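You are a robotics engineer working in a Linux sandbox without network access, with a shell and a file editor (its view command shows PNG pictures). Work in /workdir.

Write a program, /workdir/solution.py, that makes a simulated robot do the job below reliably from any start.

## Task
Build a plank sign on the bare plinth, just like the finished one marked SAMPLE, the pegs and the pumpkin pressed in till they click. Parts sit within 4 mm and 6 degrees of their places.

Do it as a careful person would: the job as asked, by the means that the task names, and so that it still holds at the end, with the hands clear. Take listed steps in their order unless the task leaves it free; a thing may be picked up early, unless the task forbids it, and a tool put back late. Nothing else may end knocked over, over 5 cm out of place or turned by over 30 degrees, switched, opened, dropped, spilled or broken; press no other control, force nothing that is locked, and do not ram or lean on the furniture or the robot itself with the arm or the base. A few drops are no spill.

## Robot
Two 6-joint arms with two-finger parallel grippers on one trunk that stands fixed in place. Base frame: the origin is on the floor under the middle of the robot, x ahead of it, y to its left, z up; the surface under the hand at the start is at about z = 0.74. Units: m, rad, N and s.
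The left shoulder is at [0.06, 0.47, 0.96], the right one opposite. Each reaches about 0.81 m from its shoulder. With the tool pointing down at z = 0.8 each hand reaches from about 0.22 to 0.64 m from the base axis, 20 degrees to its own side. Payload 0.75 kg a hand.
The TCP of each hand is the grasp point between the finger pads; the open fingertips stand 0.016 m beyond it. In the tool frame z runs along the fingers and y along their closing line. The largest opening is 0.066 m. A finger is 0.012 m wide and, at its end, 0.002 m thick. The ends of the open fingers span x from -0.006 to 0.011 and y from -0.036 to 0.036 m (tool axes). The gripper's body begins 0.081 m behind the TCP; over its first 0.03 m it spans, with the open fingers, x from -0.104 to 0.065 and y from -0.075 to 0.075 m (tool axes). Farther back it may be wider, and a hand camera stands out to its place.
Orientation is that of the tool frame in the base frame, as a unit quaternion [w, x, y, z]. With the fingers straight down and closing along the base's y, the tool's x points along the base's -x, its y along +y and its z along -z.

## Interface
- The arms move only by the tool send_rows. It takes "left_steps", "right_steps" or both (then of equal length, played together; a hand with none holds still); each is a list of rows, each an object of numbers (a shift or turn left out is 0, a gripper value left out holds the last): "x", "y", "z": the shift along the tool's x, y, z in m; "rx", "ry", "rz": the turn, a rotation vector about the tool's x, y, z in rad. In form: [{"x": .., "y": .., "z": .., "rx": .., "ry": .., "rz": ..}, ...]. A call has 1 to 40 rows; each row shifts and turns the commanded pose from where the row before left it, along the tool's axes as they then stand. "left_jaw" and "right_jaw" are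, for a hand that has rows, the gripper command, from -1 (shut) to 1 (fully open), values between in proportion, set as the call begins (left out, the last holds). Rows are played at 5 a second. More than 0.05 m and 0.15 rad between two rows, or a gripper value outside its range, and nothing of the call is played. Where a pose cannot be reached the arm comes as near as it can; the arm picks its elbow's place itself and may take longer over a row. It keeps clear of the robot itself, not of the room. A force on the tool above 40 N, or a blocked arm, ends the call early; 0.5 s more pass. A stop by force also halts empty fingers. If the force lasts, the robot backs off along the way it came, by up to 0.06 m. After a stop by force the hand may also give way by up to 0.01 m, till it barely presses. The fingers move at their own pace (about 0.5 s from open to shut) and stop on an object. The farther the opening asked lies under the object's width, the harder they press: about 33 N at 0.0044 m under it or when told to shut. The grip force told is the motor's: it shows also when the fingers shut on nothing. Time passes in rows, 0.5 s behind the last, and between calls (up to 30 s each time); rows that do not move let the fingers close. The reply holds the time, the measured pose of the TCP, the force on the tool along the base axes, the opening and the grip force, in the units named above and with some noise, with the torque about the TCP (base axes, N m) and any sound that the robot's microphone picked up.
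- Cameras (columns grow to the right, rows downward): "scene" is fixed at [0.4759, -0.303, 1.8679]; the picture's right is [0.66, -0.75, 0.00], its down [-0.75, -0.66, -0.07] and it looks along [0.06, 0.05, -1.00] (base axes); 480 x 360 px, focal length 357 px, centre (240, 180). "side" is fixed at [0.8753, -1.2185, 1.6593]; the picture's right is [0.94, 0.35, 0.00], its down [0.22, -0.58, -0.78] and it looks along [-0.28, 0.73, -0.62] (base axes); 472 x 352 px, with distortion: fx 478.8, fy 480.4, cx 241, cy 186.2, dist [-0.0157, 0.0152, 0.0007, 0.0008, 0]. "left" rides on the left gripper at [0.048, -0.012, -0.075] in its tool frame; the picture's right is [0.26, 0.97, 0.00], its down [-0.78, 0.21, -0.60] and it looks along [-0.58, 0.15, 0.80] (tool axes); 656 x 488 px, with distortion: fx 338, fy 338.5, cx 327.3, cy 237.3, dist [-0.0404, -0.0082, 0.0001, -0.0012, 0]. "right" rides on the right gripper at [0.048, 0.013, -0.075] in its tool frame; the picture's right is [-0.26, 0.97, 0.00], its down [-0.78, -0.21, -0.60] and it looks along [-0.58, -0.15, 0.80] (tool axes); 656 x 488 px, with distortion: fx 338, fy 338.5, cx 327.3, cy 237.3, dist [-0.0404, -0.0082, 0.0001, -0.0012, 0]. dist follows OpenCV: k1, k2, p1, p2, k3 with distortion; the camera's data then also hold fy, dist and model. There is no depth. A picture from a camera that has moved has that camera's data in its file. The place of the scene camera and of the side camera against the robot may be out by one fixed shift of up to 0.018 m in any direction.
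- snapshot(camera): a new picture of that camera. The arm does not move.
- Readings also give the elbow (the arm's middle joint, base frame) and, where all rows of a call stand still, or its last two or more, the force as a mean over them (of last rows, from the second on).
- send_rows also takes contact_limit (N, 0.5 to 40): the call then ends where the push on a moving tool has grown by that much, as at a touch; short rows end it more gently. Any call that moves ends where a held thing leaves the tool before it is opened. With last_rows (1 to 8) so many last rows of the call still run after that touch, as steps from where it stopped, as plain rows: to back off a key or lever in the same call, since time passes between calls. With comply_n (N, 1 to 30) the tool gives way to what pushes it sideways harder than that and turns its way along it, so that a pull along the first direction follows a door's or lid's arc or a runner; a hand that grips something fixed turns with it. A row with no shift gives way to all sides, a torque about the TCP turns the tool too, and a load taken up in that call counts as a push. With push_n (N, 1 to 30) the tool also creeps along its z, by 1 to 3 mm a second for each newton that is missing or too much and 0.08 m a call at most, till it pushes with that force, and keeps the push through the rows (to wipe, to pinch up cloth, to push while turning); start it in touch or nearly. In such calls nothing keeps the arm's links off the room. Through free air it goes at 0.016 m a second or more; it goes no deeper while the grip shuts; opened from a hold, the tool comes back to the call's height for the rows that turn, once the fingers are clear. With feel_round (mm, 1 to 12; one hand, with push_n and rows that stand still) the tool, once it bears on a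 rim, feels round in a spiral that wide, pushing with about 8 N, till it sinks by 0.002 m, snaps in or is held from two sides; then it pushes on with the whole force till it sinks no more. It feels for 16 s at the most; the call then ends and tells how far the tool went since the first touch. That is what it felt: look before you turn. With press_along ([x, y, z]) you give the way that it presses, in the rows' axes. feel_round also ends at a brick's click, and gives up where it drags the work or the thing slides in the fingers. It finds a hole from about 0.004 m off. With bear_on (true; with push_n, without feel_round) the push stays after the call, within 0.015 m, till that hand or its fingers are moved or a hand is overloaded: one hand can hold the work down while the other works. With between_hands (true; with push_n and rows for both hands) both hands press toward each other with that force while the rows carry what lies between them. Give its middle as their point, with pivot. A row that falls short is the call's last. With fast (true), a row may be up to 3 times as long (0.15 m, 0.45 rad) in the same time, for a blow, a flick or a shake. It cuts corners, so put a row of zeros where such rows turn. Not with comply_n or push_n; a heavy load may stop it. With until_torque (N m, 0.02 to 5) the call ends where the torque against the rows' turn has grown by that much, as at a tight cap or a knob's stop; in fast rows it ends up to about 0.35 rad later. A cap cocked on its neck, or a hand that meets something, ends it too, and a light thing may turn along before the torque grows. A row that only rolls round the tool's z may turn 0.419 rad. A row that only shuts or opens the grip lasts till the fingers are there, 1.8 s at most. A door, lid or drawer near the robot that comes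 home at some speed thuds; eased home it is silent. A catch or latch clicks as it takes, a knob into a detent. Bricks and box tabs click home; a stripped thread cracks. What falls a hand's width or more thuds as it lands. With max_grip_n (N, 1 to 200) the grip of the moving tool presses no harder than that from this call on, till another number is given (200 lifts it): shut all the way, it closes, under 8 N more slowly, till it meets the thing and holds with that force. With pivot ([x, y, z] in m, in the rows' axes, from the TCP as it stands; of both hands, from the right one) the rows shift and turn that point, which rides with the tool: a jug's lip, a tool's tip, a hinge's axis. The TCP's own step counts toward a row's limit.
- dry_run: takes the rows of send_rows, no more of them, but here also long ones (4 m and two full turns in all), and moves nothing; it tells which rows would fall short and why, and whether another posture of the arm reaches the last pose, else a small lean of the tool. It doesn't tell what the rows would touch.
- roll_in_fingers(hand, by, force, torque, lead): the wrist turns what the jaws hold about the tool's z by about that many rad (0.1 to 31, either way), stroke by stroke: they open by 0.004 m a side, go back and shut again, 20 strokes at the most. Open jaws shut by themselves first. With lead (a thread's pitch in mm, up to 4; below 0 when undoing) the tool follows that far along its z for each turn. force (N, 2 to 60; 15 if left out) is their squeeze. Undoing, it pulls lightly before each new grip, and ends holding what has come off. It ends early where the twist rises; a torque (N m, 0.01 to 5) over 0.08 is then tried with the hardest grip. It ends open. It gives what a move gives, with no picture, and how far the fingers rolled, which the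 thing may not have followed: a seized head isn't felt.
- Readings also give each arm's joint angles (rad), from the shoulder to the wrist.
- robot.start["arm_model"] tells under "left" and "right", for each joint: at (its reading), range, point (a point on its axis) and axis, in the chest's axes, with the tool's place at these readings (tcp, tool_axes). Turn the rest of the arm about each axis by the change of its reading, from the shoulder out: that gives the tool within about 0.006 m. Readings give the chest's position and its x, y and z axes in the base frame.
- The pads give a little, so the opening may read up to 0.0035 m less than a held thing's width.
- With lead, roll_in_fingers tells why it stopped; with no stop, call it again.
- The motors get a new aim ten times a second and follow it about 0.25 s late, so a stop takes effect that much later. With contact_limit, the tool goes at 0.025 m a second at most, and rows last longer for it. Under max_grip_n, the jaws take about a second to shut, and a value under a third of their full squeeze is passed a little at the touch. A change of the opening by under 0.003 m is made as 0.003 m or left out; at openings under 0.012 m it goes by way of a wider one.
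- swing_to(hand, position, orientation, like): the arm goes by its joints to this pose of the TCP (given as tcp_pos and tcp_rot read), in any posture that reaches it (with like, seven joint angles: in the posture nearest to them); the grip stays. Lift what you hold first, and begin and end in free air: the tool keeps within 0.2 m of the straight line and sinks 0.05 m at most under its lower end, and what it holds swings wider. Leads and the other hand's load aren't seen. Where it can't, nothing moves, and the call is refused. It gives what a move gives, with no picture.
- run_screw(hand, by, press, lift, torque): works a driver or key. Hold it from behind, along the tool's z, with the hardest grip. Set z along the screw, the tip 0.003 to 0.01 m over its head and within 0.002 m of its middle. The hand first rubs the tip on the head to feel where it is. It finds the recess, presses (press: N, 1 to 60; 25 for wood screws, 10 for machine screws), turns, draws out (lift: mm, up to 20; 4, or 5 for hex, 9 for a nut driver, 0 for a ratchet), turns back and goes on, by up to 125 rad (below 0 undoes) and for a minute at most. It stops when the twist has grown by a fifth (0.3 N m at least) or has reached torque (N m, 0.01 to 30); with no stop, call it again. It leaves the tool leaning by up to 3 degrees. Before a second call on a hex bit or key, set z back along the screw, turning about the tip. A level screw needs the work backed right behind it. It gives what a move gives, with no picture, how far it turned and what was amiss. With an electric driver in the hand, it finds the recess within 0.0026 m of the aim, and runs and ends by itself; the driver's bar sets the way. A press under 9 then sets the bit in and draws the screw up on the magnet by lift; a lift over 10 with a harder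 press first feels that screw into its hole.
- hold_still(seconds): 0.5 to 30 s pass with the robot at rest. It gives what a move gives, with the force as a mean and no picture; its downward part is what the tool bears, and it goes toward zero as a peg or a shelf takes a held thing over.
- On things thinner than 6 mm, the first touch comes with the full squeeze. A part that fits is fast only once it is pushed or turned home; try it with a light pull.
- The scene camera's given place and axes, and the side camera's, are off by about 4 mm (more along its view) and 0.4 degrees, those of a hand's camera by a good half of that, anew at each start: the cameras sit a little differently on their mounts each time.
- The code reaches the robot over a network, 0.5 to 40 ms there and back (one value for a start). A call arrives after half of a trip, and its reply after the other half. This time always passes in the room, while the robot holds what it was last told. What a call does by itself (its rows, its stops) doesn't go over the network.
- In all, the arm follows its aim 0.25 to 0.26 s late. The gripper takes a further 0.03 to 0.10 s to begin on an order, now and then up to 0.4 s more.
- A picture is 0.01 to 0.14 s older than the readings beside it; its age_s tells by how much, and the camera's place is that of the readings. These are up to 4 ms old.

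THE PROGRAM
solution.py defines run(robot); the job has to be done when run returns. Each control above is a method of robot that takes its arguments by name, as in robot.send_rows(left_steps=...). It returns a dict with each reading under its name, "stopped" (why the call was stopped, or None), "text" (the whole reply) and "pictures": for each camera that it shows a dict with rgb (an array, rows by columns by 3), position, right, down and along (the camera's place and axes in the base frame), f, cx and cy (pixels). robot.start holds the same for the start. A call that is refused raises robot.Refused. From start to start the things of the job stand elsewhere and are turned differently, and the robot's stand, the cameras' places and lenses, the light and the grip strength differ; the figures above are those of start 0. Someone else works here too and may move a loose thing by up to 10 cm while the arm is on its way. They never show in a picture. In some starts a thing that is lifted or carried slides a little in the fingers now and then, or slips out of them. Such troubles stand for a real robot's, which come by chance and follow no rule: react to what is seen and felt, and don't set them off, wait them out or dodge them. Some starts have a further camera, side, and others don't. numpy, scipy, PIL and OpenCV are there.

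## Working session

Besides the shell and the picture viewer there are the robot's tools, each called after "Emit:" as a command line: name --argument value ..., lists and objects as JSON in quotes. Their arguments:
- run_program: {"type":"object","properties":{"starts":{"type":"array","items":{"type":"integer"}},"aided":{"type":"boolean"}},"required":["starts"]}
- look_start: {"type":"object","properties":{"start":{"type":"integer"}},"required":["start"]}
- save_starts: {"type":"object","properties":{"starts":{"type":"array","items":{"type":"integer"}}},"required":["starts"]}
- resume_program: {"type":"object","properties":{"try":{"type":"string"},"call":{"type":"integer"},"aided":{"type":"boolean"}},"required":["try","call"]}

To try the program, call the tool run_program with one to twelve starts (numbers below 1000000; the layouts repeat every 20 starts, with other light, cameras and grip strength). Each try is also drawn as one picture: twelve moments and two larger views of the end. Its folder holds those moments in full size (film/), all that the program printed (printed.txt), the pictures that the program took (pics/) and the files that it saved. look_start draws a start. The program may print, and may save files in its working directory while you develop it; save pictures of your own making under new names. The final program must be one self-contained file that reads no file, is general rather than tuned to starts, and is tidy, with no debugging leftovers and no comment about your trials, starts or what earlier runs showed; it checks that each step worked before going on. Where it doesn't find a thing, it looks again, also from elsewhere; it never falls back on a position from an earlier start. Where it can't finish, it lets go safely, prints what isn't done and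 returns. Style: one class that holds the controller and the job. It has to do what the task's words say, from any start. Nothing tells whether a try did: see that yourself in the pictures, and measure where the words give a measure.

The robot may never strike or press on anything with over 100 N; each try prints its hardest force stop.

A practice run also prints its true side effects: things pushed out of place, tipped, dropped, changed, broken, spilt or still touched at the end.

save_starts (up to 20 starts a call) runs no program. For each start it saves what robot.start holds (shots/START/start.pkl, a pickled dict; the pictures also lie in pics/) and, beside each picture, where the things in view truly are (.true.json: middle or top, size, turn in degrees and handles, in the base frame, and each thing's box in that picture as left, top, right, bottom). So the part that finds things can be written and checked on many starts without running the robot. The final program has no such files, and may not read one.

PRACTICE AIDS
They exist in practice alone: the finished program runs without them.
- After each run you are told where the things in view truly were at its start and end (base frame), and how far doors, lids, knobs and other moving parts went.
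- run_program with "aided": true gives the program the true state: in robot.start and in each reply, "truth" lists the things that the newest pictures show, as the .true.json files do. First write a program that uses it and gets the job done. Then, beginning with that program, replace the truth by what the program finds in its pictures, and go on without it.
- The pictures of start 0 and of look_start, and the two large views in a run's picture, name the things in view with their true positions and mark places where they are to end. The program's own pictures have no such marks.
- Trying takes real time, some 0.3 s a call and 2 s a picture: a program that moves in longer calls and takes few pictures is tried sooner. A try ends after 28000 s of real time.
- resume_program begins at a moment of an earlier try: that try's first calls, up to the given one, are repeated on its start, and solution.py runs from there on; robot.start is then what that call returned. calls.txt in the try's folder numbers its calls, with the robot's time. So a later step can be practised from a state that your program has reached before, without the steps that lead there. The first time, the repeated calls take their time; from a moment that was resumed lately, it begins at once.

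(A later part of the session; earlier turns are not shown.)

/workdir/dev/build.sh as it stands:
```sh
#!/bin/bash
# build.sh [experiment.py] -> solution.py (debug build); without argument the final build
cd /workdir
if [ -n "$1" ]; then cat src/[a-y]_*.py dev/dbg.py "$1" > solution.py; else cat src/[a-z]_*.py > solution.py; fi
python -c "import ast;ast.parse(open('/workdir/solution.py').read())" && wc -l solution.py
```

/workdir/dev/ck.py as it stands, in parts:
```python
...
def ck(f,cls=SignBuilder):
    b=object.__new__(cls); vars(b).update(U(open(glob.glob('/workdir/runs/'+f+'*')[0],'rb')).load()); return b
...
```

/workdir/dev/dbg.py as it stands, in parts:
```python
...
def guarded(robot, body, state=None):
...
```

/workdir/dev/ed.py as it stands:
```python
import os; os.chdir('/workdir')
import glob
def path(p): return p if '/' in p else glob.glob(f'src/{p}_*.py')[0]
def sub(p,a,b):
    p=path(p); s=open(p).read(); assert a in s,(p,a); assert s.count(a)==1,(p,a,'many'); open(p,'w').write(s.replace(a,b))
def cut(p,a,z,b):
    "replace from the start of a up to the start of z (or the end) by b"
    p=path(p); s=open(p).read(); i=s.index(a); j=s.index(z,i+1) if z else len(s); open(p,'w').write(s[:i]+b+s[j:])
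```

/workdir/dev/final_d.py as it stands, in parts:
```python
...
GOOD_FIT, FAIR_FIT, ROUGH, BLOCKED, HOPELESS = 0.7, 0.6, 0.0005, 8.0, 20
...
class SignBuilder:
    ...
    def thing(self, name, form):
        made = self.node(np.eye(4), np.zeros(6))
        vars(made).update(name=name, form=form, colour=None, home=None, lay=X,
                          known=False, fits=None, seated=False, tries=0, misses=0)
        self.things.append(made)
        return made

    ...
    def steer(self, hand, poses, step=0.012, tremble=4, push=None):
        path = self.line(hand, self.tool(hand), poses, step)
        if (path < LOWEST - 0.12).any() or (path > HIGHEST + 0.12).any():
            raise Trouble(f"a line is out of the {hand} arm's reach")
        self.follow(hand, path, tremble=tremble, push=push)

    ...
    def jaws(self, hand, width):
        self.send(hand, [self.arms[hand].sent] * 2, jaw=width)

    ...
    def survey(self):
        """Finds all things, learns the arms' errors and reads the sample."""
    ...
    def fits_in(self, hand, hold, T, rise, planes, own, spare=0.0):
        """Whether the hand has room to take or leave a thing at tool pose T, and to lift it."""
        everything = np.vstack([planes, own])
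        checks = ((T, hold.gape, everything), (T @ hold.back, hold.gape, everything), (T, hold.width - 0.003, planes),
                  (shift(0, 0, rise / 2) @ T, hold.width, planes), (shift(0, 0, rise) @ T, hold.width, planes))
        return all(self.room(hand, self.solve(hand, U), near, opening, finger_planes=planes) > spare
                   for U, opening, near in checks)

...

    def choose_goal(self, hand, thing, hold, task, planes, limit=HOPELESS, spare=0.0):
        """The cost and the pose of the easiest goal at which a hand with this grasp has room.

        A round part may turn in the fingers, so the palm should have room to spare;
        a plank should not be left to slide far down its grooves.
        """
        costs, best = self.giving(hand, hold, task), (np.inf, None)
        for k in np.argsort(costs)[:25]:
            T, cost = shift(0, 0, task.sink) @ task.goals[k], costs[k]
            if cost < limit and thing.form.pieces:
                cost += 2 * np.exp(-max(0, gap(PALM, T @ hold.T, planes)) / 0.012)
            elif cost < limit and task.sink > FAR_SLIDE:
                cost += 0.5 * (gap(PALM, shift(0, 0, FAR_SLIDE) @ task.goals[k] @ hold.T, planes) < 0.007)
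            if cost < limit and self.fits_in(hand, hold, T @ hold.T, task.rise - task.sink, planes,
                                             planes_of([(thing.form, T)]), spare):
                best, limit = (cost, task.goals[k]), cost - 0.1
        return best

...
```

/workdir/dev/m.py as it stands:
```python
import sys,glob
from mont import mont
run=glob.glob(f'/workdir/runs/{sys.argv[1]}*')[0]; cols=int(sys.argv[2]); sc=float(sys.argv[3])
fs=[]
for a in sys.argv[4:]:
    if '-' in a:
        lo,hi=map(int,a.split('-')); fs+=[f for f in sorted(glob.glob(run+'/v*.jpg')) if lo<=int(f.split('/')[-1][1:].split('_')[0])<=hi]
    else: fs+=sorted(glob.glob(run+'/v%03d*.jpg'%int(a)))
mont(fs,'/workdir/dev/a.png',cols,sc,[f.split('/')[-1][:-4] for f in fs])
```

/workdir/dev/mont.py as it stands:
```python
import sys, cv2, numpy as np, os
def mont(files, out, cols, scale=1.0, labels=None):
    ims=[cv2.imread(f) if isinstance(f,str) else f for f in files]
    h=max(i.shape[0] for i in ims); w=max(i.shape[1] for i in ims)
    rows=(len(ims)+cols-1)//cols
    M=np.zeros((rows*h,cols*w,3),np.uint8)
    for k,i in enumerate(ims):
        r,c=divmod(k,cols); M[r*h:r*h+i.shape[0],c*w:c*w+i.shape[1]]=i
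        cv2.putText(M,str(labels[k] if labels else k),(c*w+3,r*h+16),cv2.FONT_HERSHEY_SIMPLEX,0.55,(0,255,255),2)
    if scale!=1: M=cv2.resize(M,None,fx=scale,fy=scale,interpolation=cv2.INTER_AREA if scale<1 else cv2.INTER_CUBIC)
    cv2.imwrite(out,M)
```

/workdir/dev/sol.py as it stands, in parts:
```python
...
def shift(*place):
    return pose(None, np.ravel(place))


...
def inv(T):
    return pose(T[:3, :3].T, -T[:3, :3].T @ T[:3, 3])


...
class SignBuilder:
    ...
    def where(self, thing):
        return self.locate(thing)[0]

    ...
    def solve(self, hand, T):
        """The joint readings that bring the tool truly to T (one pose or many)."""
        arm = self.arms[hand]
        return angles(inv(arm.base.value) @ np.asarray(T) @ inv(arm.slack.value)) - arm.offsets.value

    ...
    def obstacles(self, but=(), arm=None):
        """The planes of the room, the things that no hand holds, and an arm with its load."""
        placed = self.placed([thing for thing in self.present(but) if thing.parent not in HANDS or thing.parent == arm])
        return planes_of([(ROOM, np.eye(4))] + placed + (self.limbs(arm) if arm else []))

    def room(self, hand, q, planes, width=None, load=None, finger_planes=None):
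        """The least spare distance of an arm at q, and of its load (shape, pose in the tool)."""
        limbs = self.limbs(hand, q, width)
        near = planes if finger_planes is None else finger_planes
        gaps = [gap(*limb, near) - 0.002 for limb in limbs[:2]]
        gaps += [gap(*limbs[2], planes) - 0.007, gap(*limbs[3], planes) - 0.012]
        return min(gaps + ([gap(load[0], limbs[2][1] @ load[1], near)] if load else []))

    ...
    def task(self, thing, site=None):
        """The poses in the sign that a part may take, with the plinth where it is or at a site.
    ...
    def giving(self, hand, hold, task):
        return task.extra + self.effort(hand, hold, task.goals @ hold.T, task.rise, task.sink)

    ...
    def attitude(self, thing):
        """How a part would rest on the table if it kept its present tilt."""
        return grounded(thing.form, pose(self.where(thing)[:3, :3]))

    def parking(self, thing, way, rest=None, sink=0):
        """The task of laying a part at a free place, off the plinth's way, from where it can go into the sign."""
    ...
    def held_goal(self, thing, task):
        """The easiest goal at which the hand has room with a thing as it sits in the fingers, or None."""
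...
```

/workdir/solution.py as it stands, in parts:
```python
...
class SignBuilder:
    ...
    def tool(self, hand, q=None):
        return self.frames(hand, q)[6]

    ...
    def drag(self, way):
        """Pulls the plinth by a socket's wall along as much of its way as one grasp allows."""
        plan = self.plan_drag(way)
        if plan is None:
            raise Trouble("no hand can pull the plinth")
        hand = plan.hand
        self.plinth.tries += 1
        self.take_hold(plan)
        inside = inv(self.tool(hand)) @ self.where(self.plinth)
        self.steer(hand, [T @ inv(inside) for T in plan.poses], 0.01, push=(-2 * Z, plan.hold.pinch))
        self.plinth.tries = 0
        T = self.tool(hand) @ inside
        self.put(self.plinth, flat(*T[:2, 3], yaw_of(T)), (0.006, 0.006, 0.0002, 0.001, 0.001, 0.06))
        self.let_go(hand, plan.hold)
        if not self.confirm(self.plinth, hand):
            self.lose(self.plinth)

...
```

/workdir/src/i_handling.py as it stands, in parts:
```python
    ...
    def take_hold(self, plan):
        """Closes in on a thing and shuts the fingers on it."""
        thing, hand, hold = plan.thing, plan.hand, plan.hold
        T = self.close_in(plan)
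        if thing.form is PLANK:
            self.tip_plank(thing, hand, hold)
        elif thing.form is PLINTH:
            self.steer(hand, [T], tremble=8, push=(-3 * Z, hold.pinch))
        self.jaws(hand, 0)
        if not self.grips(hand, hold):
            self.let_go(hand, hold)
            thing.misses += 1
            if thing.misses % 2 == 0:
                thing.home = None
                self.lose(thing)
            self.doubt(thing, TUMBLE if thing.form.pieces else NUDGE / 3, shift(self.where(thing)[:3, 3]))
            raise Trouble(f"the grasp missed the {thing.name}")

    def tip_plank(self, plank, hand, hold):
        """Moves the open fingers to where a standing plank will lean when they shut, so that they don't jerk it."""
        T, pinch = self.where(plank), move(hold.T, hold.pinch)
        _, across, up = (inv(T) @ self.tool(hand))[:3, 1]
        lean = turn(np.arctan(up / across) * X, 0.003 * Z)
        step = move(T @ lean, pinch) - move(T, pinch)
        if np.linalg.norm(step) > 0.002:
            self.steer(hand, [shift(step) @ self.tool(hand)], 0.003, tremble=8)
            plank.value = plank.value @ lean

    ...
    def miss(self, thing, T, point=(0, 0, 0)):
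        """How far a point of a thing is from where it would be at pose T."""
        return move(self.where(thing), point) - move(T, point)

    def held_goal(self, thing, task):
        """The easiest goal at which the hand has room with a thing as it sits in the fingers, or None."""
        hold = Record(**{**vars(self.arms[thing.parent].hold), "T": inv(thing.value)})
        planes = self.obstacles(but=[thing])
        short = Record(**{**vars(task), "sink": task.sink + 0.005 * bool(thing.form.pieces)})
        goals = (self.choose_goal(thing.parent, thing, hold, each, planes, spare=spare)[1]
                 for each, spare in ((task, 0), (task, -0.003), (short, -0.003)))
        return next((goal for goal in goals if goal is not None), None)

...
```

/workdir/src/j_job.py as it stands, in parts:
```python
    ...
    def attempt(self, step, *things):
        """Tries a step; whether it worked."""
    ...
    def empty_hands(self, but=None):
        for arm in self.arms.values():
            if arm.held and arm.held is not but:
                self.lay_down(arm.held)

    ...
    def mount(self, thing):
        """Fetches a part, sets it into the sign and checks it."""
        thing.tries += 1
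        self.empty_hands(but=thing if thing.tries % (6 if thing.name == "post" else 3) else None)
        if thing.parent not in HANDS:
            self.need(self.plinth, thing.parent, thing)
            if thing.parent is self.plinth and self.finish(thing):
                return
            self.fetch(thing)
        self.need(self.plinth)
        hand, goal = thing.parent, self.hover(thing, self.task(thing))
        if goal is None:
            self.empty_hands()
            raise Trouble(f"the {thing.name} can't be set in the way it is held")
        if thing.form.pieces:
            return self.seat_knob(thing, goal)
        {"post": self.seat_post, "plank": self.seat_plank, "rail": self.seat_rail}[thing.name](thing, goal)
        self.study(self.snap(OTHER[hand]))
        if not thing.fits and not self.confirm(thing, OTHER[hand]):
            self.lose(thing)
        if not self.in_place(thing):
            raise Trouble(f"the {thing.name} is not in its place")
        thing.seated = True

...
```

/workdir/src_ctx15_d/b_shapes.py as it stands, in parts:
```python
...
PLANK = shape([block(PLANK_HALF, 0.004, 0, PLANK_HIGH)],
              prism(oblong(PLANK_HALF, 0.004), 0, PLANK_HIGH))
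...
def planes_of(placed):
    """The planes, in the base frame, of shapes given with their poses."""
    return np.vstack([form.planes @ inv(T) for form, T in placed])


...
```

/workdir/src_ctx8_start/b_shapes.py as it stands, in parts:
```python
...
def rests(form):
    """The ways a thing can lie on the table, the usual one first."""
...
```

```bash
cd /workdir; sh dev/mksol.sh; cd dev; cat ck.py; grep -n "def grounded" -A12 ../src/*.py; grep -n "rests" ../src/b_shapes.py; cat > t_.py <<'E'
from ck import *
s=ck('078_start283/ck_165_end')
import sol as S
from sol import *
p=s.arms['left'].held
print(p.name, s.where(p), p.value, p.form is PLANK)
print(s.attitude(p))
hand='left'
hold = Record(**{**vars(s.arms[hand].hold), "T": inv(p.value)})
planes=s.obstacles(but=[p])
t=s.task(p)
print('task', s.giving(hand,hold,t), s.held_goal(p,t))
for rest in p.form.rests[:1]+[s.attitude(p)]:
    t=s.parking(p,[s.where(s.plinth)],rest,sink=0.015)
    c=s.giving(hand,hold,t)
    print(np.sort(c)[:10], np.sort(t.extra)[:5], s.held_goal(p,t))
    for k in np.argsort(c)[:4]:
        T=shift(0,0,t.sink)@t.goals[k]
        q=s.solve(hand,T@hold.T)
        print(T[:3,3], s.room(hand,q,planes,hold.gape), s.room(hand,q,np.vstack([planes,planes_of([(p.form,T)])]),hold.gape,finger_planes=planes), s.room(hand,s.solve(hand,T@hold.T@hold.back),np.vstack([planes,planes_of([(p.form,T)])]),hold.gape,finger_planes=planes))
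E
python t_.py
```

```text
from t import *
import sol
FORMS={k:v for k,v in vars(sol).items() if isinstance(v,Record) and hasattr(v,'cloud')}
class U(pickle.Unpickler):
    def persistent_load(s,k): return FORMS[k]
def ck(f,cls=SignBuilder):
    b=object.__new__(cls); vars(b).update(U(open(glob.glob('/workdir/runs/'+f+'*')[0],'rb')).load()); return b
def mm(v): return np.round(np.asarray(v) * 1e3, 1)
../src/b_shapes.py:149:def grounded(form, T):
../src/b_shapes.py-150-    """A pose lowered or raised till the shape touches the ground."""
../src/b_shapes.py-151-    return shift(0, 0, -move(T, form.cloud)[:, 2].min()) @ T
../src/b_shapes.py-152-
../src/b_shapes.py-153-
../src/b_shapes.py-154-for bar, over in ((PLAIN_POST, Y), (POST, Y), (PLANK, X), (RAIL, X)):
../src/b_shapes.py-155-    bar.rests = [grounded(bar, turn(angle * over)) for angle in (0, np.pi / 2)]
../src/b_shapes.py-156-FACE_UP, FACE_DOWN = (Record(**{**vars(PLANK), "rests": [grounded(PLANK, turn(angle * X))]})
../src/b_shapes.py-157-                      for angle in (-np.pi / 2, np.pi / 2))
../src/b_shapes.py-158-
../src/b_shapes.py-159-OPENING, SPARE, EMPTY = 0.066, 0.014, 0.0015
../src/b_shapes.py-160-FINGER = shape([solid([(x, y, 0.016) for x in (-0.003, 0.0105) for y in (0, 0.0025)]
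../src/b_shapes.py-161-                      + [(x, y, -0.045) for x in (-0.031, 0.023) for y in (0, 0.029)]),
74:    return Record(solids=solids, beads=np.array(beads), pieces=pieces, roll=0 * ROLL, rests=[np.eye(4)],
91:    made.rests = [shift(0, 0, radius * 0.93) @ turn(-tilt * Y) for tilt in (1.47, 1)] + [shift(0, 0, -tip)]
155:    bar.rests = [grounded(bar, turn(angle * over)) for angle in (0, np.pi / 2)]
156:FACE_UP, FACE_DOWN = (Record(**{**vars(PLANK), "rests": [grounded(PLANK, turn(angle * X))]})
227:            found.append(grasp((x, 0, PLANK_HIGH / 2), side * Z, -form.rests[0][2, :3], tilt,
plank [[ 0.836  0.489  0.249  0.35 ]
 [-0.467  0.872 -0.144 -0.079]
 [-0.288  0.004  0.958  0.968]
 [ 0.     0.     0.     1.   ]] [[-0.678  0.004 -0.735  0.034]
 [ 0.011  1.    -0.005  0.   ]
 [ 0.735 -0.011 -0.678  0.011]
 [ 0.     0.     0.     1.   ]] True
[[ 0.836  0.489  0.249  0.   ]
 [-0.467  0.872 -0.144  0.   ]
 [-0.288  0.004  0.958  0.027]
 [ 0.     0.     0.     1.   ]]
task [0.194] None
[2.647 2.68  2.708 2.755 2.756 2.761 2.772 2.774 2.774 2.785] [1.16  1.164 1.178 1.179 1.205] None
[0.33  0.27  0.755] 0.026784692 -0.0072992006 0.014725178
[0.33  0.24  0.755] 0.024800155 -0.0072992155 0.014725178
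[0.36  0.3   0.755] 0.026784692 -0.0072992304 0.017392784
[0.36  0.27  0.755] 0.01735017 -0.0072992155 0.017392784
[2.537 2.541 2.56  2.581 2.594 2.597 2.599 2.6   2.616 2.618] [0.912 0.93  0.938 0.939 0.941] None
[0.39  0.3   0.782] 0.048132274 -0.007299197 0.017392784
[0.36  0.3   0.782] 0.048132274 -0.007299193 0.017392784
[0.36  0.27  0.782] 0.03319228 -0.007299193 0.017392784
[0.33  0.27  0.782] 0.041829232 -0.0072992006 0.017392844
```

```bash
cd /workdir/dev; cat > e_.py <<'E'
from ed import *
sub('h','''planes, limit=HOPELESS, spare=0.0):
        """The cost and the pose''','''planes, limit=HOPELESS, spare=0.0, held=False):
        """The cost and the pose''')
sub('h','''            if cost < limit and self.fits_in(hand, hold, T @ hold.T, task.rise - task.sink, planes,
                                             planes_of([(thing.form, T)]), spare):''','''            if cost < limit and self.fits_in(hand, hold, T @ hold.T, task.rise - task.sink, planes,
                                             planes[:0] if held else planes_of([(thing.form, T)]), spare):''')
sub('i','planes, spare=spare)[1]','planes, spare=spare, held=True)[1]')
sub('i','''            self.steer(hand, [T], tremble=8, push=(-3 * Z, hold.pinch))
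        self.jaws(hand, 0)''','''            self.enter_socket(hand, T, hold.pinch)
        self.jaws(hand, 0)''')
sub('i','''    def tip_plank(self''','''    def enter_socket(self, hand, T, pinch):
        """Pushes a finger down to its place in a socket, no harder than it takes: too deep, it would wedge."""
        for force in (1, 2, 3):
            if self.miss(hand, T, pinch)[2] > -0.0005:
                self.steer(hand, [T], tremble=8, push=(-force * Z, pinch))

    def tip_plank(self''')
sub('j','''        self.empty_hands(but=thing if thing.tries % (6 if thing.name == "post" else 3) else None)
''','''        self.empty_hands(but=thing)
        if thing.tries % (6 if thing.name == "post" else 3) == 0:
            self.attempt(self.empty_hands)
''')
E
python e_.py; cd ..; sh dev/mksol.sh; cd dev; grep -n "def planes_of" -A14 ../src/*.py; grep -n "^def gap" -A14 ../src/*.py; python t_.py | grep -v "^\[0\.3"; grep -n "def miss" -A4 ../src/i_handling.py; cd ..; diff -r src_ctx15_d src
```

```text
../src/b_shapes.py:175:def planes_of(placed):
../src/b_shapes.py-176-    """The planes, in the base frame, of shapes given with their poses."""
../src/b_shapes.py-177-    return np.vstack([form.planes @ inv(T) for form, T in placed])
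../src/b_shapes.py-178-
../src/b_shapes.py-179-
../src/b_shapes.py-180-def heights(points, planes):
../src/b_shapes.py-181-    """How far each point lies over each plane of each body."""
../src/b_shapes.py-182-    rows = np.float32(planes.reshape(-1, 4))
../src/b_shapes.py-183-    return (np.float32(points) @ rows[:, :3].T + rows[:, 3]).reshape(len(points), -1, FACES)
../src/b_shapes.py-184-
../src/b_shapes.py-185-
../src/b_shapes.py-186-def gap(form, T, planes):
../src/b_shapes.py-187-    """How near a shape comes to any of the bodies, up to 0.1 m."""
../src/b_shapes.py-188-    points = move(T, form.cloud)
../src/b_shapes.py-189-    middle = (points.min(0) + points.max(0)) / 2
../src/b_shapes.py:186:def gap(form, T, planes):
../src/b_shapes.py-187-    """How near a shape comes to any of the bodies, up to 0.1 m."""
../src/b_shapes.py-188-    points = move(T, form.cloud)
../src/b_shapes.py-189-    middle = (points.min(0) + points.max(0)) / 2
../src/b_shapes.py-190-    near = heights(middle[None], planes)[0].max(1) < np.linalg.norm(np.ptp(points, axis=0)) / 2 + 0.06
../src/b_shapes.py-191-    return min(0.1, heights(points, planes[near]).max(2).min()) if near.any() else 0.1
../src/b_shapes.py-192-
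../src/b_shapes.py-193-
../src/b_shapes.py-194-def grasp(point, closing, approach, tilt, depth, width, cost):
../src/b_shapes.py-195-    """A tool pose that pinches a point, depth behind the fingertips, tilted about the closing line.
../src/b_shapes.py-196-
../src/b_shapes.py-197-    Its ways are the tool poses, each with a cost, from which shutting the fingers leads to it.
../src/b_shapes.py-198-    """
../src/b_shapes.py-199-    axes = turn(tilt * closing)[:3, :3] @ np.c_[np.cross(closing, approach), closing, approach]
../src/b_shapes.py-200-    pinch = np.array([0.0035, 0, 0.016 - depth])
plank [[ 0.836  0.489  0.249  0.35 ]
 [-0.467  0.872 -0.144 -0.079]
 [-0.288  0.004  0.958  0.968]
 [ 0.     0.     0.     1.   ]] [[-0.678  0.004 -0.735  0.034]
 [ 0.011  1.    -0.005  0.   ]
 [ 0.735 -0.011 -0.678  0.011]
 [ 0.     0.     0.     1.   ]] True
[[ 0.836  0.489  0.249  0.   ]
 [-0.467  0.872 -0.144  0.   ]
 [-0.288  0.004  0.958  0.027]
 [ 0.     0.     0.     1.   ]]
task [0.194] None
[2.647 2.68  2.708 2.755 2.756 2.761 2.772 2.774 2.774 2.785] [1.16  1.164 1.178 1.179 1.205] [[ 0.5   -0.866  0.     0.33 ]
 [ 0.866  0.5    0.     0.27 ]
 [ 0.     0.     1.     0.74 ]
 [ 0.     0.     0.     1.   ]]
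[2.537 2.541 2.56  2.581 2.594 2.597 2.599 2.6   2.616 2.618] [0.912 0.93  0.938 0.939 0.941] [[-0.823  0.511 -0.25   0.39 ]
 [-0.49  -0.86  -0.144  0.3  ]
 [-0.288  0.004  0.958  0.767]
 [ 0.     0.     0.     1.   ]]
104:    def miss(self, thing, T, point=(0, 0, 0)):
105-        """How far a point of a thing is from where it would be at pose T."""
106-        return move(self.where(thing), point) - move(T, point)
107-
108-    def held_goal(self, thing, task):
diff -r src_ctx15_d/h_planning.py src/h_planning.py
73c73
<     def choose_goal(self, hand, thing, hold, task, planes, limit=HOPELESS, spare=0.0):
---
>     def choose_goal(self, hand, thing, hold, task, planes, limit=HOPELESS, spare=0.0, held=False):
87c87
<                                              planes_of([(thing.form, T)]), spare):
---
>                                              planes[:0] if held else planes_of([(thing.form, T)]), spare):
diff -r src_ctx15_d/i_handling.py src/i_handling.py
29c29
<             self.steer(hand, [T], tremble=8, push=(-3 * Z, hold.pinch))
---
>             self.enter_socket(hand, T, hold.pinch)
39a40,45
>     def enter_socket(self, hand, T, pinch):
>         """Pushes a finger down to its place in a socket, no harder than it takes: too deep, it would wedge."""
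>         for force in (1, 2, 3):
>             if self.miss(hand, T, pinch)[2] > -0.0005:
>                 self.steer(hand, [T], tremble=8, push=(-force * Z, pinch))
> 
107c113
<         goals = (self.choose_goal(thing.parent, thing, hold, each, planes, spare=spare)[1]
---
>         goals = (self.choose_goal(thing.parent, thing, hold, each, planes, spare=spare, held=True)[1]
324c330,333
<         """Dips one end into its groove, then the other, and lowers the plank as far as the hand can go."""
---
>         """Dips one end into its groove, then the other, and lowers the plank as far as the hand can go.
> 
>         An end that lands on a post's top turns the plank in the fingers, which only a picture tells.
>         """
326,328c335,337
<         depth = PLINTH_TOP + POST_TOP - place[2, 3]
<         self.watch(plank, self.posts, [-PLANK_HALF * X, PLANK_HALF * X],
<                    shift(0, 0, max(0, depth - 0.12)) @ goal, 0.0012)
---
>         depth, corners = PLINTH_TOP + POST_TOP - place[2, 3], [-PLANK_HALF * X, PLANK_HALF * X]
>         low = shift(0, 0, max(0, depth - 0.12)) @ goal
>         self.watch(plank, self.posts, corners, low, 0.0012)
338,339c347,351
<         if self.miss(plank, goal)[2] > depth - 0.018:
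<             raise Trouble("the plank missed its grooves")
---
>         self.glance(plank, self.plinth)
>         if not plank.fits:
>             self.watch(plank, self.posts, corners, low, 0.002)
>         if self.miss(plank, goal, corners)[:, 2].max() > depth - 0.013:
>             raise Trouble("the plank missed a groove")
diff -r src_ctx15_d/j_job.py src/j_job.py
84c84,86
<         self.empty_hands(but=thing if thing.tries % (6 if thing.name == "post" else 3) else None)
---
>         self.empty_hands(but=thing)
>         if thing.tries % (6 if thing.name == "post" else 3) == 0:
>             self.attempt(self.empty_hands)
106a109,110
>         if not thing.form.pieces and not self.confirm(thing):
>             self.lose(thing)
```

```bash
cd /workdir/dev; cat > e_.py <<'E'
from ed import *
sub('i','''        self.plinth.tries = 0
        T = self.tool(hand) @ inside
''','''        self.steer(hand, [self.tool(hand)], tremble=0)
        self.plinth.tries = 0
        T = self.tool(hand) @ inside
''')
E
python e_.py; cd ..; bash dev/build.sh; awk 'length>120' solution.py; python -m pyflakes solution.py 2>&1 | head; cp solution.py dev/final_e.py; cp -r src src_ctx16_e; sed -n '/def drag/,/def draw_rack/p' solution.py; grep -n "def spaced" -A12 solution.py; grep -n "def between" -A5 solution.py
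```

```text
2513 solution.py
python3.13: No module named pyflakes
    def drag(self, way):
        """Pulls the plinth by a socket's wall along as much of its way as one grasp allows."""
        plan = self.plan_drag(way)
        if plan is None:
            raise Trouble("no hand can pull the plinth")
        hand = plan.hand
        self.plinth.tries += 1
        self.take_hold(plan)
        inside = inv(self.tool(hand)) @ self.where(self.plinth)
        self.steer(hand, [T @ inv(inside) for T in plan.poses], 0.01, push=(-2 * Z, plan.hold.pinch))
        self.steer(hand, [self.tool(hand)], tremble=0)
        self.plinth.tries = 0
        T = self.tool(hand) @ inside
        self.put(self.plinth, flat(*T[:2, 3], yaw_of(T)), (0.006, 0.006, 0.0002, 0.001, 0.001, 0.06))
        self.let_go(hand, plan.hold)
        if not self.confirm(self.plinth, hand):
            self.lose(self.plinth)

    def draw_rack(self):
176:def spaced(path, pace):
177-    """The postures after the first, filled in so that each is one row from the one before."""
178-    found = []
179-    for a, b in zip(path, path[1:]):
180-        count = 1
181-        while True:
182-            steps = [a + (b - a) * k / count for k in range(count + 1)]
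183-            tools = np.array([links(q)[6] for q in steps])
184-            shifts = np.linalg.norm(np.diff(tools[:, :3, 3], axis=0), axis=1)
185-            turns = np.linalg.norm(np.diff(tools[:, :3, :3], axis=0), axis=(1, 2)) / np.sqrt(2)
186-            excess = max(shifts.max() / 0.04, turns.max() / 0.12, np.abs(b - a).max() / count / 0.15) / pace
187-            if excess <= 1:
188-                break
100:def between(A, B, part):
101-    return A @ twist(untwist(inv(A) @ B) * part)
102-
103-
104-def swing(a, b):
105-    """The shortest turn, as a rotation vector, from direction a to direction b."""
```

```bash
cd /workdir; cat dev/x15.py | tail -30; cat dev/x2.py; sed -n '120,200p' dev/dbg.py
```

```text
FILM = False
def _bridge(self, goal, x):
    G = SignBuilder.bridge(self, goal, x)
    held = [a.held for a in self.arms.values() if a.held]
    if held and held[0].name == 'plank' and not getattr(held[0], 'provoked', False):
        k = [p is held[0] for p in self.planks].index(True); held[0].provoked = True
        end = (1, -1, 1)[k % 3]
        L('  PROVOKE', k, end)
        return G @ turn((0.045, -0.045, -0.03)[k % 3] * Z, end * PLANK_HALF * X)
    return G
Debug.bridge = _bridge
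def _glance(self, thing, base):
    before = self.where(thing); SignBuilder.glance(self, thing, base)
    if thing.name == 'plank':
        T = self.robot.truth; T = T.get('things', []) if isinstance(T, dict) else T
        t = min([t for t in T if 'plank' in t['name'] and 'rack' not in t['name']] or [None], key=lambda t: t and np.linalg.norm(self.middle(thing) - t['centre']))
        L('  glance', self.robot.n, thing.fits, err(before, self.where(thing)), 'ends', mm(move(self.where(thing), [-PLANK_HALF * X, PLANK_HALF * X])[:, 2] - TABLE - PLINTH_TOP - POST_TOP), 'true', t and (t['centre'][2], t['tilt']))
Debug.glance = _glance
def body(b):
    b.survey()
    b.attempt(b.persist, b.draw_rack)
    b.attempt(b.persist, b.draw_near)
    b.attempt(b.persist, b.draw_rack)
    b.need(b.plinth)
    for thing in b.order_posts() + b.planks[:3]:
        b.persist(b.mount, thing)
    print('done')
def run(robot):
    guarded(robot, body)

FILM = False
def run(robot):
    guarded(robot, lambda b: b.run())
        h = plan.hold
        L('  hold', plan.hand, 'cost %.1f' % getattr(plan, 'cost', 0), 'at', mm(move(h.T, h.pinch)), 'z', np.round(h.T[:3, 2], 2), 'y', np.round(h.T[:3, 1], 2), 'skew %.0f' % np.degrees(np.arcsin(abs((self.where(plan.thing) @ plan.way)[2, 1]))))
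        super().take_hold(plan)
        if FILM: self.draw(self.snap(plan.hand))

    def mount(self, thing):
        L('> mount', thing.name, '@%d t=%.0f' % (self.robot.n, self.robot.t)); self.save('mount_' + thing.name)
        super().mount(thing)
        self.true_sign([thing])

    def true_sign(self, things=None):
        T = self.robot.truth; T = T.get('things', []) if isinstance(T, dict) else T
        P = [t for t in T if 'bare' in t['name']]
        for thing in things or []:
            L('  est', thing.name, thing.fits, err(self.nearest_goal(thing), self.where(thing)))
        if P:
            P = flat(*P[0]['centre'][:2], np.radians(P[0]['yaw']))
            for t in T:
                c = move(inv(P), t['centre'])
                if abs(c[0]) < .14 and abs(c[1]) < .06 and 'bare' not in t['name'] and (things is None or min(np.linalg.norm(self.middle(x) - t['centre']) for x in things) < .025):
                    L('  true', t['name'], np.round(mm(c)), round(np.degrees(wrap(np.radians(t['yaw']) - yaw_of(P)))), t['tilt'])

    def nearest_goal(self, thing):
        W = self.where(thing)
        return min(self.task(thing).goals, key=lambda G: np.linalg.norm((G - W) * (.05, .05, .05, 1)))


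KEEP = FILM = SOFT = False
TROUBLES = []


def traced(name, show=None):
    def f(self, *a, **k):
        t0, n0 = _time.process_time(), self.robot.n
        names = [getattr(x, 'name', x) for x in a if isinstance(x, str) or hasattr(x, 'name')]
        L('>', name, *names, '@%d t=%.0f' % (n0, self.robot.t))
        if name in CHECKPOINTS: self.save(name)
        try:
            r = getattr(SignBuilder, name)(self, *a, **k)
        except Exception as e:
            L('!', name, repr(e)); raise
        if show: L('<', name, show(self, r, *a), 'cpu %.1f' % (_time.process_time() - t0))
        return r
    if hasattr(SignBuilder, name): setattr(Debug, name, f)


CHECKPOINTS = ('drag', 'draw_near')
for _n in ('survey', 'search', 'sort_planks', 'find_groove', 'draw_near', 'draw_rack', 'drag', 'park', 'pick', 'recover', 'release', 'thumb'):
    traced(_n)
traced('find', lambda s, r, v, t, *a: (r, s.where(t)[:3, 3], round(np.degrees(yaw_of(s.where(t))))))
traced('orient'); traced('at_home', lambda s, r, t: r)
traced('fit_part', lambda s, r, v, t, *a: (r, s.where(t)[:3, 3], s.where(t)[:3, 2]))


def guarded(robot, body, state=None):
    t0 = _time.time(); b = Debug(robot, state)
    try:
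        body(b)
    except Exception:
        L(' > '.join(f.name for f in _tb.extract_tb(__import__('sys').exc_info()[2])[2:]), _tb.format_exc().split('\n')[-4:]); print(_tb.format_exc().split('\n')[-2][:200])
    b.save('end'); print(TROUBLES[:12])
    print('calls', b.robot.n, 'sim %.0f real %.0f cpu %.0f' % (b.robot.t, _time.time() - t0, _time.process_time()))
    open('log.txt', 'w').write('\n'.join(_LOG) + '\n')
```

```bash
cd /workdir; cat > dev/x16.py <<'E'

FILM = False
def body(b):
    b.survey()
    b.attempt(b.persist, b.draw_rack)
    b.attempt(b.persist, b.draw_near)
    print('done')
def run(robot):
    guarded(robot, body)
E
bash dev/build.sh dev/x16.py
```

```text
2700 solution.py
```

Emit:
run_program --starts '[289,232,281,287]' --aided true

```text
start 289: the program ran to its end; ended at 236 s after 80 calls; force stops 0; side effects: none; picture: runs/079_start289/film.png
truly, at the start (base frame, m): bare sign plinth middle [0.627, -0.101, 0.753], turned 91.0 degrees; grooved post middle [0.617, -0.313, 0.856], turned 178.0 degrees; grooved post middle [0.614, -0.403, 0.856], turned -92.0 degrees; green plank middle [0.539, 0.232, 0.764], turned -76.0 degrees; orange plank middle [0.64, 0.258, 0.764], turned -76.0 degrees; white plank middle [0.439, 0.207, 0.764], turned -76.0 degrees; red plank middle [0.59, 0.245, 0.764], turned -76.0 degrees; yellow plank middle [0.489, 0.22, 0.764], turned -76.0 degrees; sign cap rail middle [0.295, -0.19, 0.748], turned 74.0 degrees; cream pumpkin peg middle [0.389, -0.153, 0.754], turned -166.0 degrees; cream pumpkin peg middle [0.5, -0.458, 0.774], turned -56.0 degrees; orange wooden pumpkin middle [0.5, -0.207, 0.762], turned 48.0 degrees; post and peg rack middle [0.565, -0.356, 0.758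], turned -92.0 degrees
truly, at the end (base frame, m): bare sign plinth middle [0.36, -0.019, 0.753], turned -9.0 degrees; grooved post middle [0.617, -0.313, 0.856], turned 178.0 degrees; grooved post middle [0.614, -0.403, 0.856], turned -92.0 degrees; green plank middle [0.539, 0.232, 0.764], turned -76.0 degrees; orange plank middle [0.64, 0.258, 0.764], turned -76.0 degrees; white plank middle [0.439, 0.207, 0.764], turned -76.0 degrees; red plank middle [0.59, 0.245, 0.764], turned -76.0 degrees; yellow plank middle [0.489, 0.22, 0.764], turned -76.0 degrees; sign cap rail middle [0.295, -0.19, 0.748], turned 74.0 degrees; cream pumpkin peg middle [0.389, -0.153, 0.754], turned -166.0 degrees; cream pumpkin peg middle [0.5, -0.458, 0.774], turned -56.0 degrees; orange wooden pumpkin middle [0.5, -0.207, 0.762], turned 48.0 degrees; plank rack middle [0.539, 0.232, 0.746], turned -76.0 degrees; post and peg rack middle [0.565, -0.356, 0.758], turned -92.0 degrees
done
[]
calls 80 sim 236 real 304 cpu 45

start 232: the program ran to its end; ended at 247 s after 80 calls; force stops 0; side effects: none; picture: runs/079_start232/film.png
truly, at the start (base frame, m): bare sign plinth middle [0.687, -0.16, 0.753], turned 158.0 degrees; grooved post middle [0.49, -0.431, 0.856], turned -179.0 degrees; grooved post middle [0.492, -0.521, 0.856], turned -89.0 degrees; green plank middle [0.444, 0.085, 0.764], turned -92.0 degrees; orange plank middle [0.547, 0.082, 0.764], turned -92.0 degrees; white plank middle [0.34, 0.088, 0.764], turned -92.0 degrees; red plank middle [0.495, 0.083, 0.764], turned -92.0 degrees; yellow plank middle [0.392, 0.086, 0.764], turned -92.0 degrees; sign cap rail middle [0.444, -0.185, 0.748], turned -92.0 degrees; cream pumpkin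 peg middle [0.355, -0.204, 0.754], turned 71.0 degrees; cream pumpkin peg middle [0.683, -0.442, 0.754], turned 62.0 degrees; orange wooden pumpkin middle [0.55, -0.371, 0.762], turned -42.0 degrees; plank rack middle [0.444, 0.085, 0.746], turned -92.0 degrees; post and peg rack middle [0.441, -0.477, 0.758], turned -89.0 degrees
truly, at the end (base frame, m): bare sign plinth middle [0.392, -0.13, 0.753], turned 162.0 degrees; grooved post middle [0.49, -0.431, 0.856], turned -179.0 degrees; grooved post middle [0.492, -0.521, 0.856], turned -89.0 degrees; green plank middle [0.444, 0.085, 0.764], turned -92.0 degrees; orange plank middle [0.547, 0.082, 0.764], turned -92.0 degrees; white plank middle [0.34, 0.088, 0.764], turned -92.0 degrees; red plank middle [0.495, 0.083, 0.764], turned -92.0 degrees; yellow plank middle [0.392, 0.086, 0.764], turned -92.0 degrees; sign cap rail middle [0.481, -0.299, 0.748], turned 180.0 degrees; cream pumpkin peg middle [0.355, -0.204, 0.754], turned 71.0 degrees; cream pumpkin peg middle [0.683, -0.442, 0.754], turned 62.0 degrees; orange wooden pumpkin middle [0.55, -0.371, 0.762], turned -42.0 degrees; plank rack middle [0.444, 0.085, 0.746], turned -92.0 degrees; post and peg rack middle [0.441, -0.477, 0.758], turned -89.0 degrees
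done
[]
calls 80 sim 246 real 308 cpu 44

start 281: the program ran to its end; ended at 288 s after 97 calls; force stops 0; side effects: none; picture: runs/079_start281/film.png
truly, at the start (base frame, m): bare sign plinth middle [0.584, -0.041, 0.753], turned -1.0 degrees; grooved post middle [0.421, -0.238, 0.856], turned -172.0 degrees; grooved post middle [0.434, -0.327, 0.856], turned -82.0 degrees; green plank middle [0.475, 0.261, 0.764], turned -88.0 degrees; orange plank middle [0.579, 0.265, 0.764], turned -88.0 degrees; white plank middle [0.371, 0.256, 0.764], turned -88.0 degrees; red plank middle [0.527, 0.263, 0.764], turned -88.0 degrees; yellow plank middle [0.423, 0.259, 0.764], turned -88.0 degrees; sign cap rail middle [0.364, 0.004, 0.748], turned -72.0 degrees; cream pumpkin peg middle [0.539, -0.467, 0.754], turned -149.0 degrees; cream pumpkin peg middle [0.305, -0.369, 0.774], turned 99.0 degrees; orange wooden pumpkin middle [0.271, -0.313, 0.762], turned -38.0 degrees; post and peg rack middle [0.378, -0.289, 0.758], turned -82.0 degrees; plank rack middle [0.475, 0.261, 0.746], turned -88.0 degrees
truly, at the end (base frame, m): bare sign plinth middle [0.351, 0.015, 0.753], turned 0.0 degrees; grooved post middle [0.421, -0.238, 0.856], turned -172.0 degrees; grooved post middle [0.434, -0.327, 0.856], turned -82.0 degrees; green plank middle [0.475, 0.261, 0.764], turned -88.0 degrees; orange plank middle [0.579, 0.265, 0.764], turned -88.0 degrees; white plank middle [0.371, 0.256, 0.764], turned -88.0 degrees; red plank middle [0.527, 0.263, 0.764], turned -88.0 degrees; yellow plank middle [0.423, 0.259, 0.764], turned -88.0 degrees; sign cap rail middle [0.476, 0.482, 0.748], turned 0.0 degrees; cream pumpkin peg middle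 [0.539, -0.467, 0.754], turned -149.0 degrees; cream pumpkin peg middle [0.305, -0.369, 0.774], turned 99.0 degrees; orange wooden pumpkin middle [0.271, -0.313, 0.762], turned -38.0 degrees; plank rack middle [0.475, 0.261, 0.746], turned -88.0 degrees; post and peg rack middle [0.378, -0.289, 0.758], turned -82.0 degrees
done
[]
calls 97 sim 288 real 357 cpu 47

start 287: the program ran to its end; ended at 300 s after 99 calls; force stops 0; side effects: none; picture: runs/079_start287/film.png
truly, at the start (base frame, m): bare sign plinth middle [0.465, 0.094, 0.753], turned 0.0 degrees; grooved post middle [0.397, -0.252, 0.856], turned -158.0 degrees; grooved post middle [0.431, -0.336, 0.856], turned -68.0 degrees; green plank middle [0.456, 0.31, 0.764], turned -77.0 degrees; orange plank middle [0.558, 0.333, 0.764], turned -77.0 degrees; white plank middle [0.355, 0.288, 0.764], turned -77.0 degrees; red plank middle [0.507, 0.322, 0.764], turned -77.0 degrees; yellow plank middle [0.406, 0.299, 0.764], turned -77.0 degrees; sign cap rail middle [0.3, -0.066, 0.748], turned 140.0 degrees; cream pumpkin peg middle [0.59, -0.124, 0.754], turned 167.0 degrees; cream pumpkin peg middle [0.487, -0.09, 0.754], turned 167.0 degrees; orange wooden pumpkin middle [0.68, -0.07, 0.762], turned -65.0 degrees; plank rack middle [0.456, 0.31, 0.746], turned -77.0 degrees; post and peg rack middle [0.368, -0.313, 0.758], turned -68.0 degrees
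truly, at the end (base frame, m): bare sign plinth middle [0.366, 0.038, 0.753], turned 2.0 degrees; grooved post middle [0.397, -0.252, 0.856], turned -158.0 degrees; grooved post middle [0.431, -0.336, 0.856], turned -68.0 degrees; green plank middle [0.456, 0.31, 0.764], turned -77.0 degrees; orange plank middle [0.558, 0.333, 0.764], turned -77.0 degrees; white plank middle [0.355, 0.288, 0.764], turned -77.0 degrees; red plank middle [0.507, 0.322, 0.764], turned -77.0 degrees; yellow plank middle [0.406, 0.299, 0.764], turned -77.0 degrees; sign cap rail middle [0.578, 0.539, 0.748], turned 180.0 degrees; cream pumpkin peg middle [0.59, -0.124, 0.754], turned 167.0 degrees; cream pumpkin peg middle [0.487, -0.09, 0.754], turned 167.0 degrees; orange wooden pumpkin middle [0.68, -0.07, 0.762], turned -65.0 degrees; plank rack middle [0.456, 0.31, 0.746], turned -77.0 degrees; post and peg rack middle [0.368, -0.313, 0.758], turned -68.0 degrees
done
[]
calls 99 sim 300 real 387 cpu 53
```

```bash
cd /workdir; cp dev/final_d.py solution.py; for f in runs/079*/log.txt; do echo $f; sed -n '/^> drag/,$p' $f | grep -v "^>\|^<" | cut -c1-150 | head -40; done
```

```text
runs/079_start232/log.txt
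  hold right cost 0.0 at [98.8 40.8 24. ] z [-0.17  0.   -0.98] y [ 0. -1.  0.] skew 0
  see 65 right d 0.5mm 0.0deg ok: 3 bad: []
  settle 68 tries 1 left 2.1
  settle 71 tries 3 left 5.8
  shut 72 w 18.2 grip 33.100
  push 74 f 2.000 miss [ 2.6  2.8 -1.4] z 760.9
  see 80 right d 0.8mm 0.1deg ok: 7 bad: []
runs/079_start281/log.txt
  hold right cost 0.0 at [-122.2   23.2   24. ] z [ 0.    0.17 -0.98] y [1. 0. 0.] skew 0
  see 61 right d 0.4mm 0.1deg ok: 3 bad: []
  settle 66 tries 3 left 2.9
  settle 69 tries 3 left 3.3
  push 70 f 1.000 miss [-4.5 -1.1 -3.7] z 760.2
  shut 71 w 25.2 grip 32.700
  push 72 f 2.000 miss [ 7.9 -2.5 -0.4] z 760.0
  see 78 right d 0.5mm 0.1deg ok: 6 bad: []
  hold left cost 0.0 at [-100.    40.8   24. ] z [ 0.  0. -1.] y [ 0. -1.  0.] skew 0
  see 82 left d 1.2mm 0.1deg ok: 2 bad: []
  settle 85 tries 1 left 1.4
  settle 86 tries 1 left 0.7
  push 87 f 1.000 miss [ 0.6 -1.6  0.5] z 764.4
  push 88 f 2.000 miss [-0.1 -1.4 -0.3] z 763.6
  push 89 f 3.000 miss [-0.1 -1.1 -0.3] z 763.6
  shut 90 w 18.2 grip 33.400
  push 91 f 2.000 miss [1.7 0.6 0.1] z 763.9
  see 97 left d 0.3mm 0.0deg ok: 6 bad: []
runs/079_start287/log.txt
  hold left cost 0.0 at [-100.    40.8   24. ] z [ 0.  0. -1.] y [ 0. -1.  0.] skew 0
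  see 82 left d 0.6mm 0.2deg ok: 4 bad: []
  settle 85 tries 1 left 2.4
  settle 88 tries 3 left 2.3
  push 89 f 1.000 miss [ 0.6 -1.1 -0.4] z 763.5
  push 90 f 2.000 miss [ 0.4 -0.7 -0.5] z 763.4
  push 91 f 3.000 miss [ 0.3 -0.5 -0.3] z 763.6
  shut 92 w 18.2 grip 32.900
  push 93 f 2.000 miss [ 4.1 -0.6 -0.2] z 763.7
  see 99 left d 0.4mm 0.1deg ok: 3 bad: []
runs/079_start289/log.txt
  hold right cost 0.0 at [-98.8  40.8  24. ] z [ 0.17  0.   -0.98] y [0. 1. 0.] skew 4
  see 46 right d 1.2mm 0.1deg ok: 8 bad: []
  settle 49 tries 1 left 0.5
  settle 51 tries 2 left 1.9
  shut 52 w 18.3 grip 32.700
  push 54 f 2.000 miss [ 5.4 -3.2 -2.8] z 761.7
  see 60 right d 0.8mm 0.1deg ok: 5 bad: ['plinth']
  see 62 right d 0.3mm 0.1deg ok: 6 bad: []
  hold left cost 0.0 at [-100.    40.8   24. ] z [ 0.  0. -1.] y [ 0. -1.  0.] skew 0
  see 65 left d 0.4mm 0.1deg ok: 3 bad: []
  settle 68 tries 1 left 2.3
  settle 70 tries 2 left 1.1
  push 71 f 1.000 miss [-0.   0.8 -0.7] z 763.3
  shut 72 w 18.3 grip 32.700
  push 73 f 2.000 miss [ 4.1  1.8 -0.1] z 763.5
  see 80 left d 0.2mm 0.1deg ok: 4 bad: []
```

```bash
cd /workdir/dev; python m.py 079_start289 3 0.8 46 60 62; sed -n 50,63p ../runs/079_start289/calls.txt | tr '\n' ';'
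```

```text
50 158.2 s send_rows;51 160.5 s send_rows;52 161.6 s send_rows;53 170.2 s send_rows;54 174.1 s send_rows;55 175.2 s send_rows;56 176.3 s send_rows;57 178.6 s send_rows;58 182.1 s send_rows;59 183.4 s send_rows;60 183.4 s snapshot;61 190.9 s send_rows;62 190.9 s snapshot;63 204.2 s send_rows;
```

View /workdir/dev/a.png

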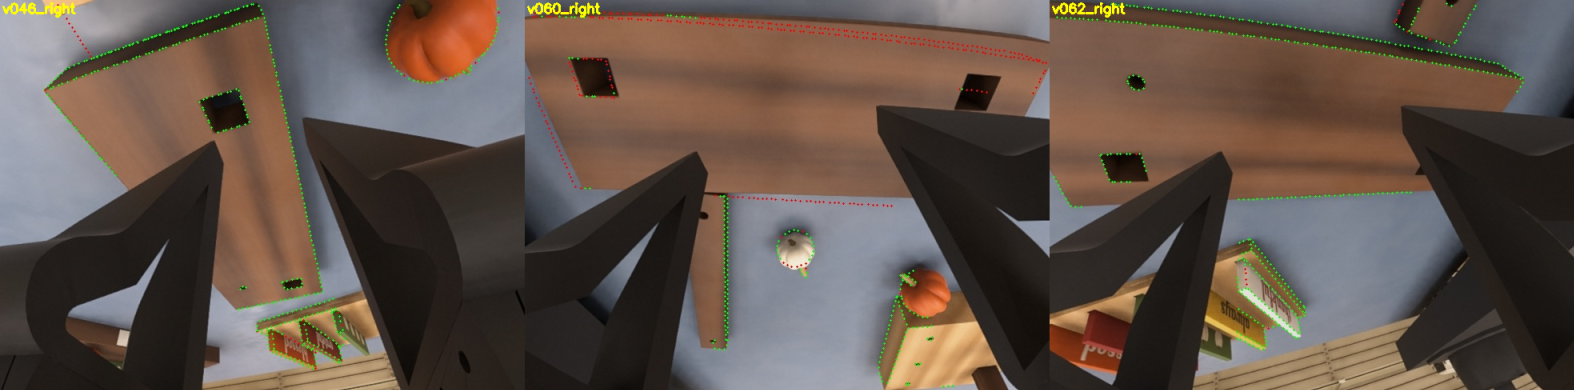

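```bash
cd /workdir; bash dev/build.sh; cmp solution.py dev/final_e.py && echo same; grep -n "truth\|open(\|pickle" solution.py
```

```text
2513 solution.py
same
```

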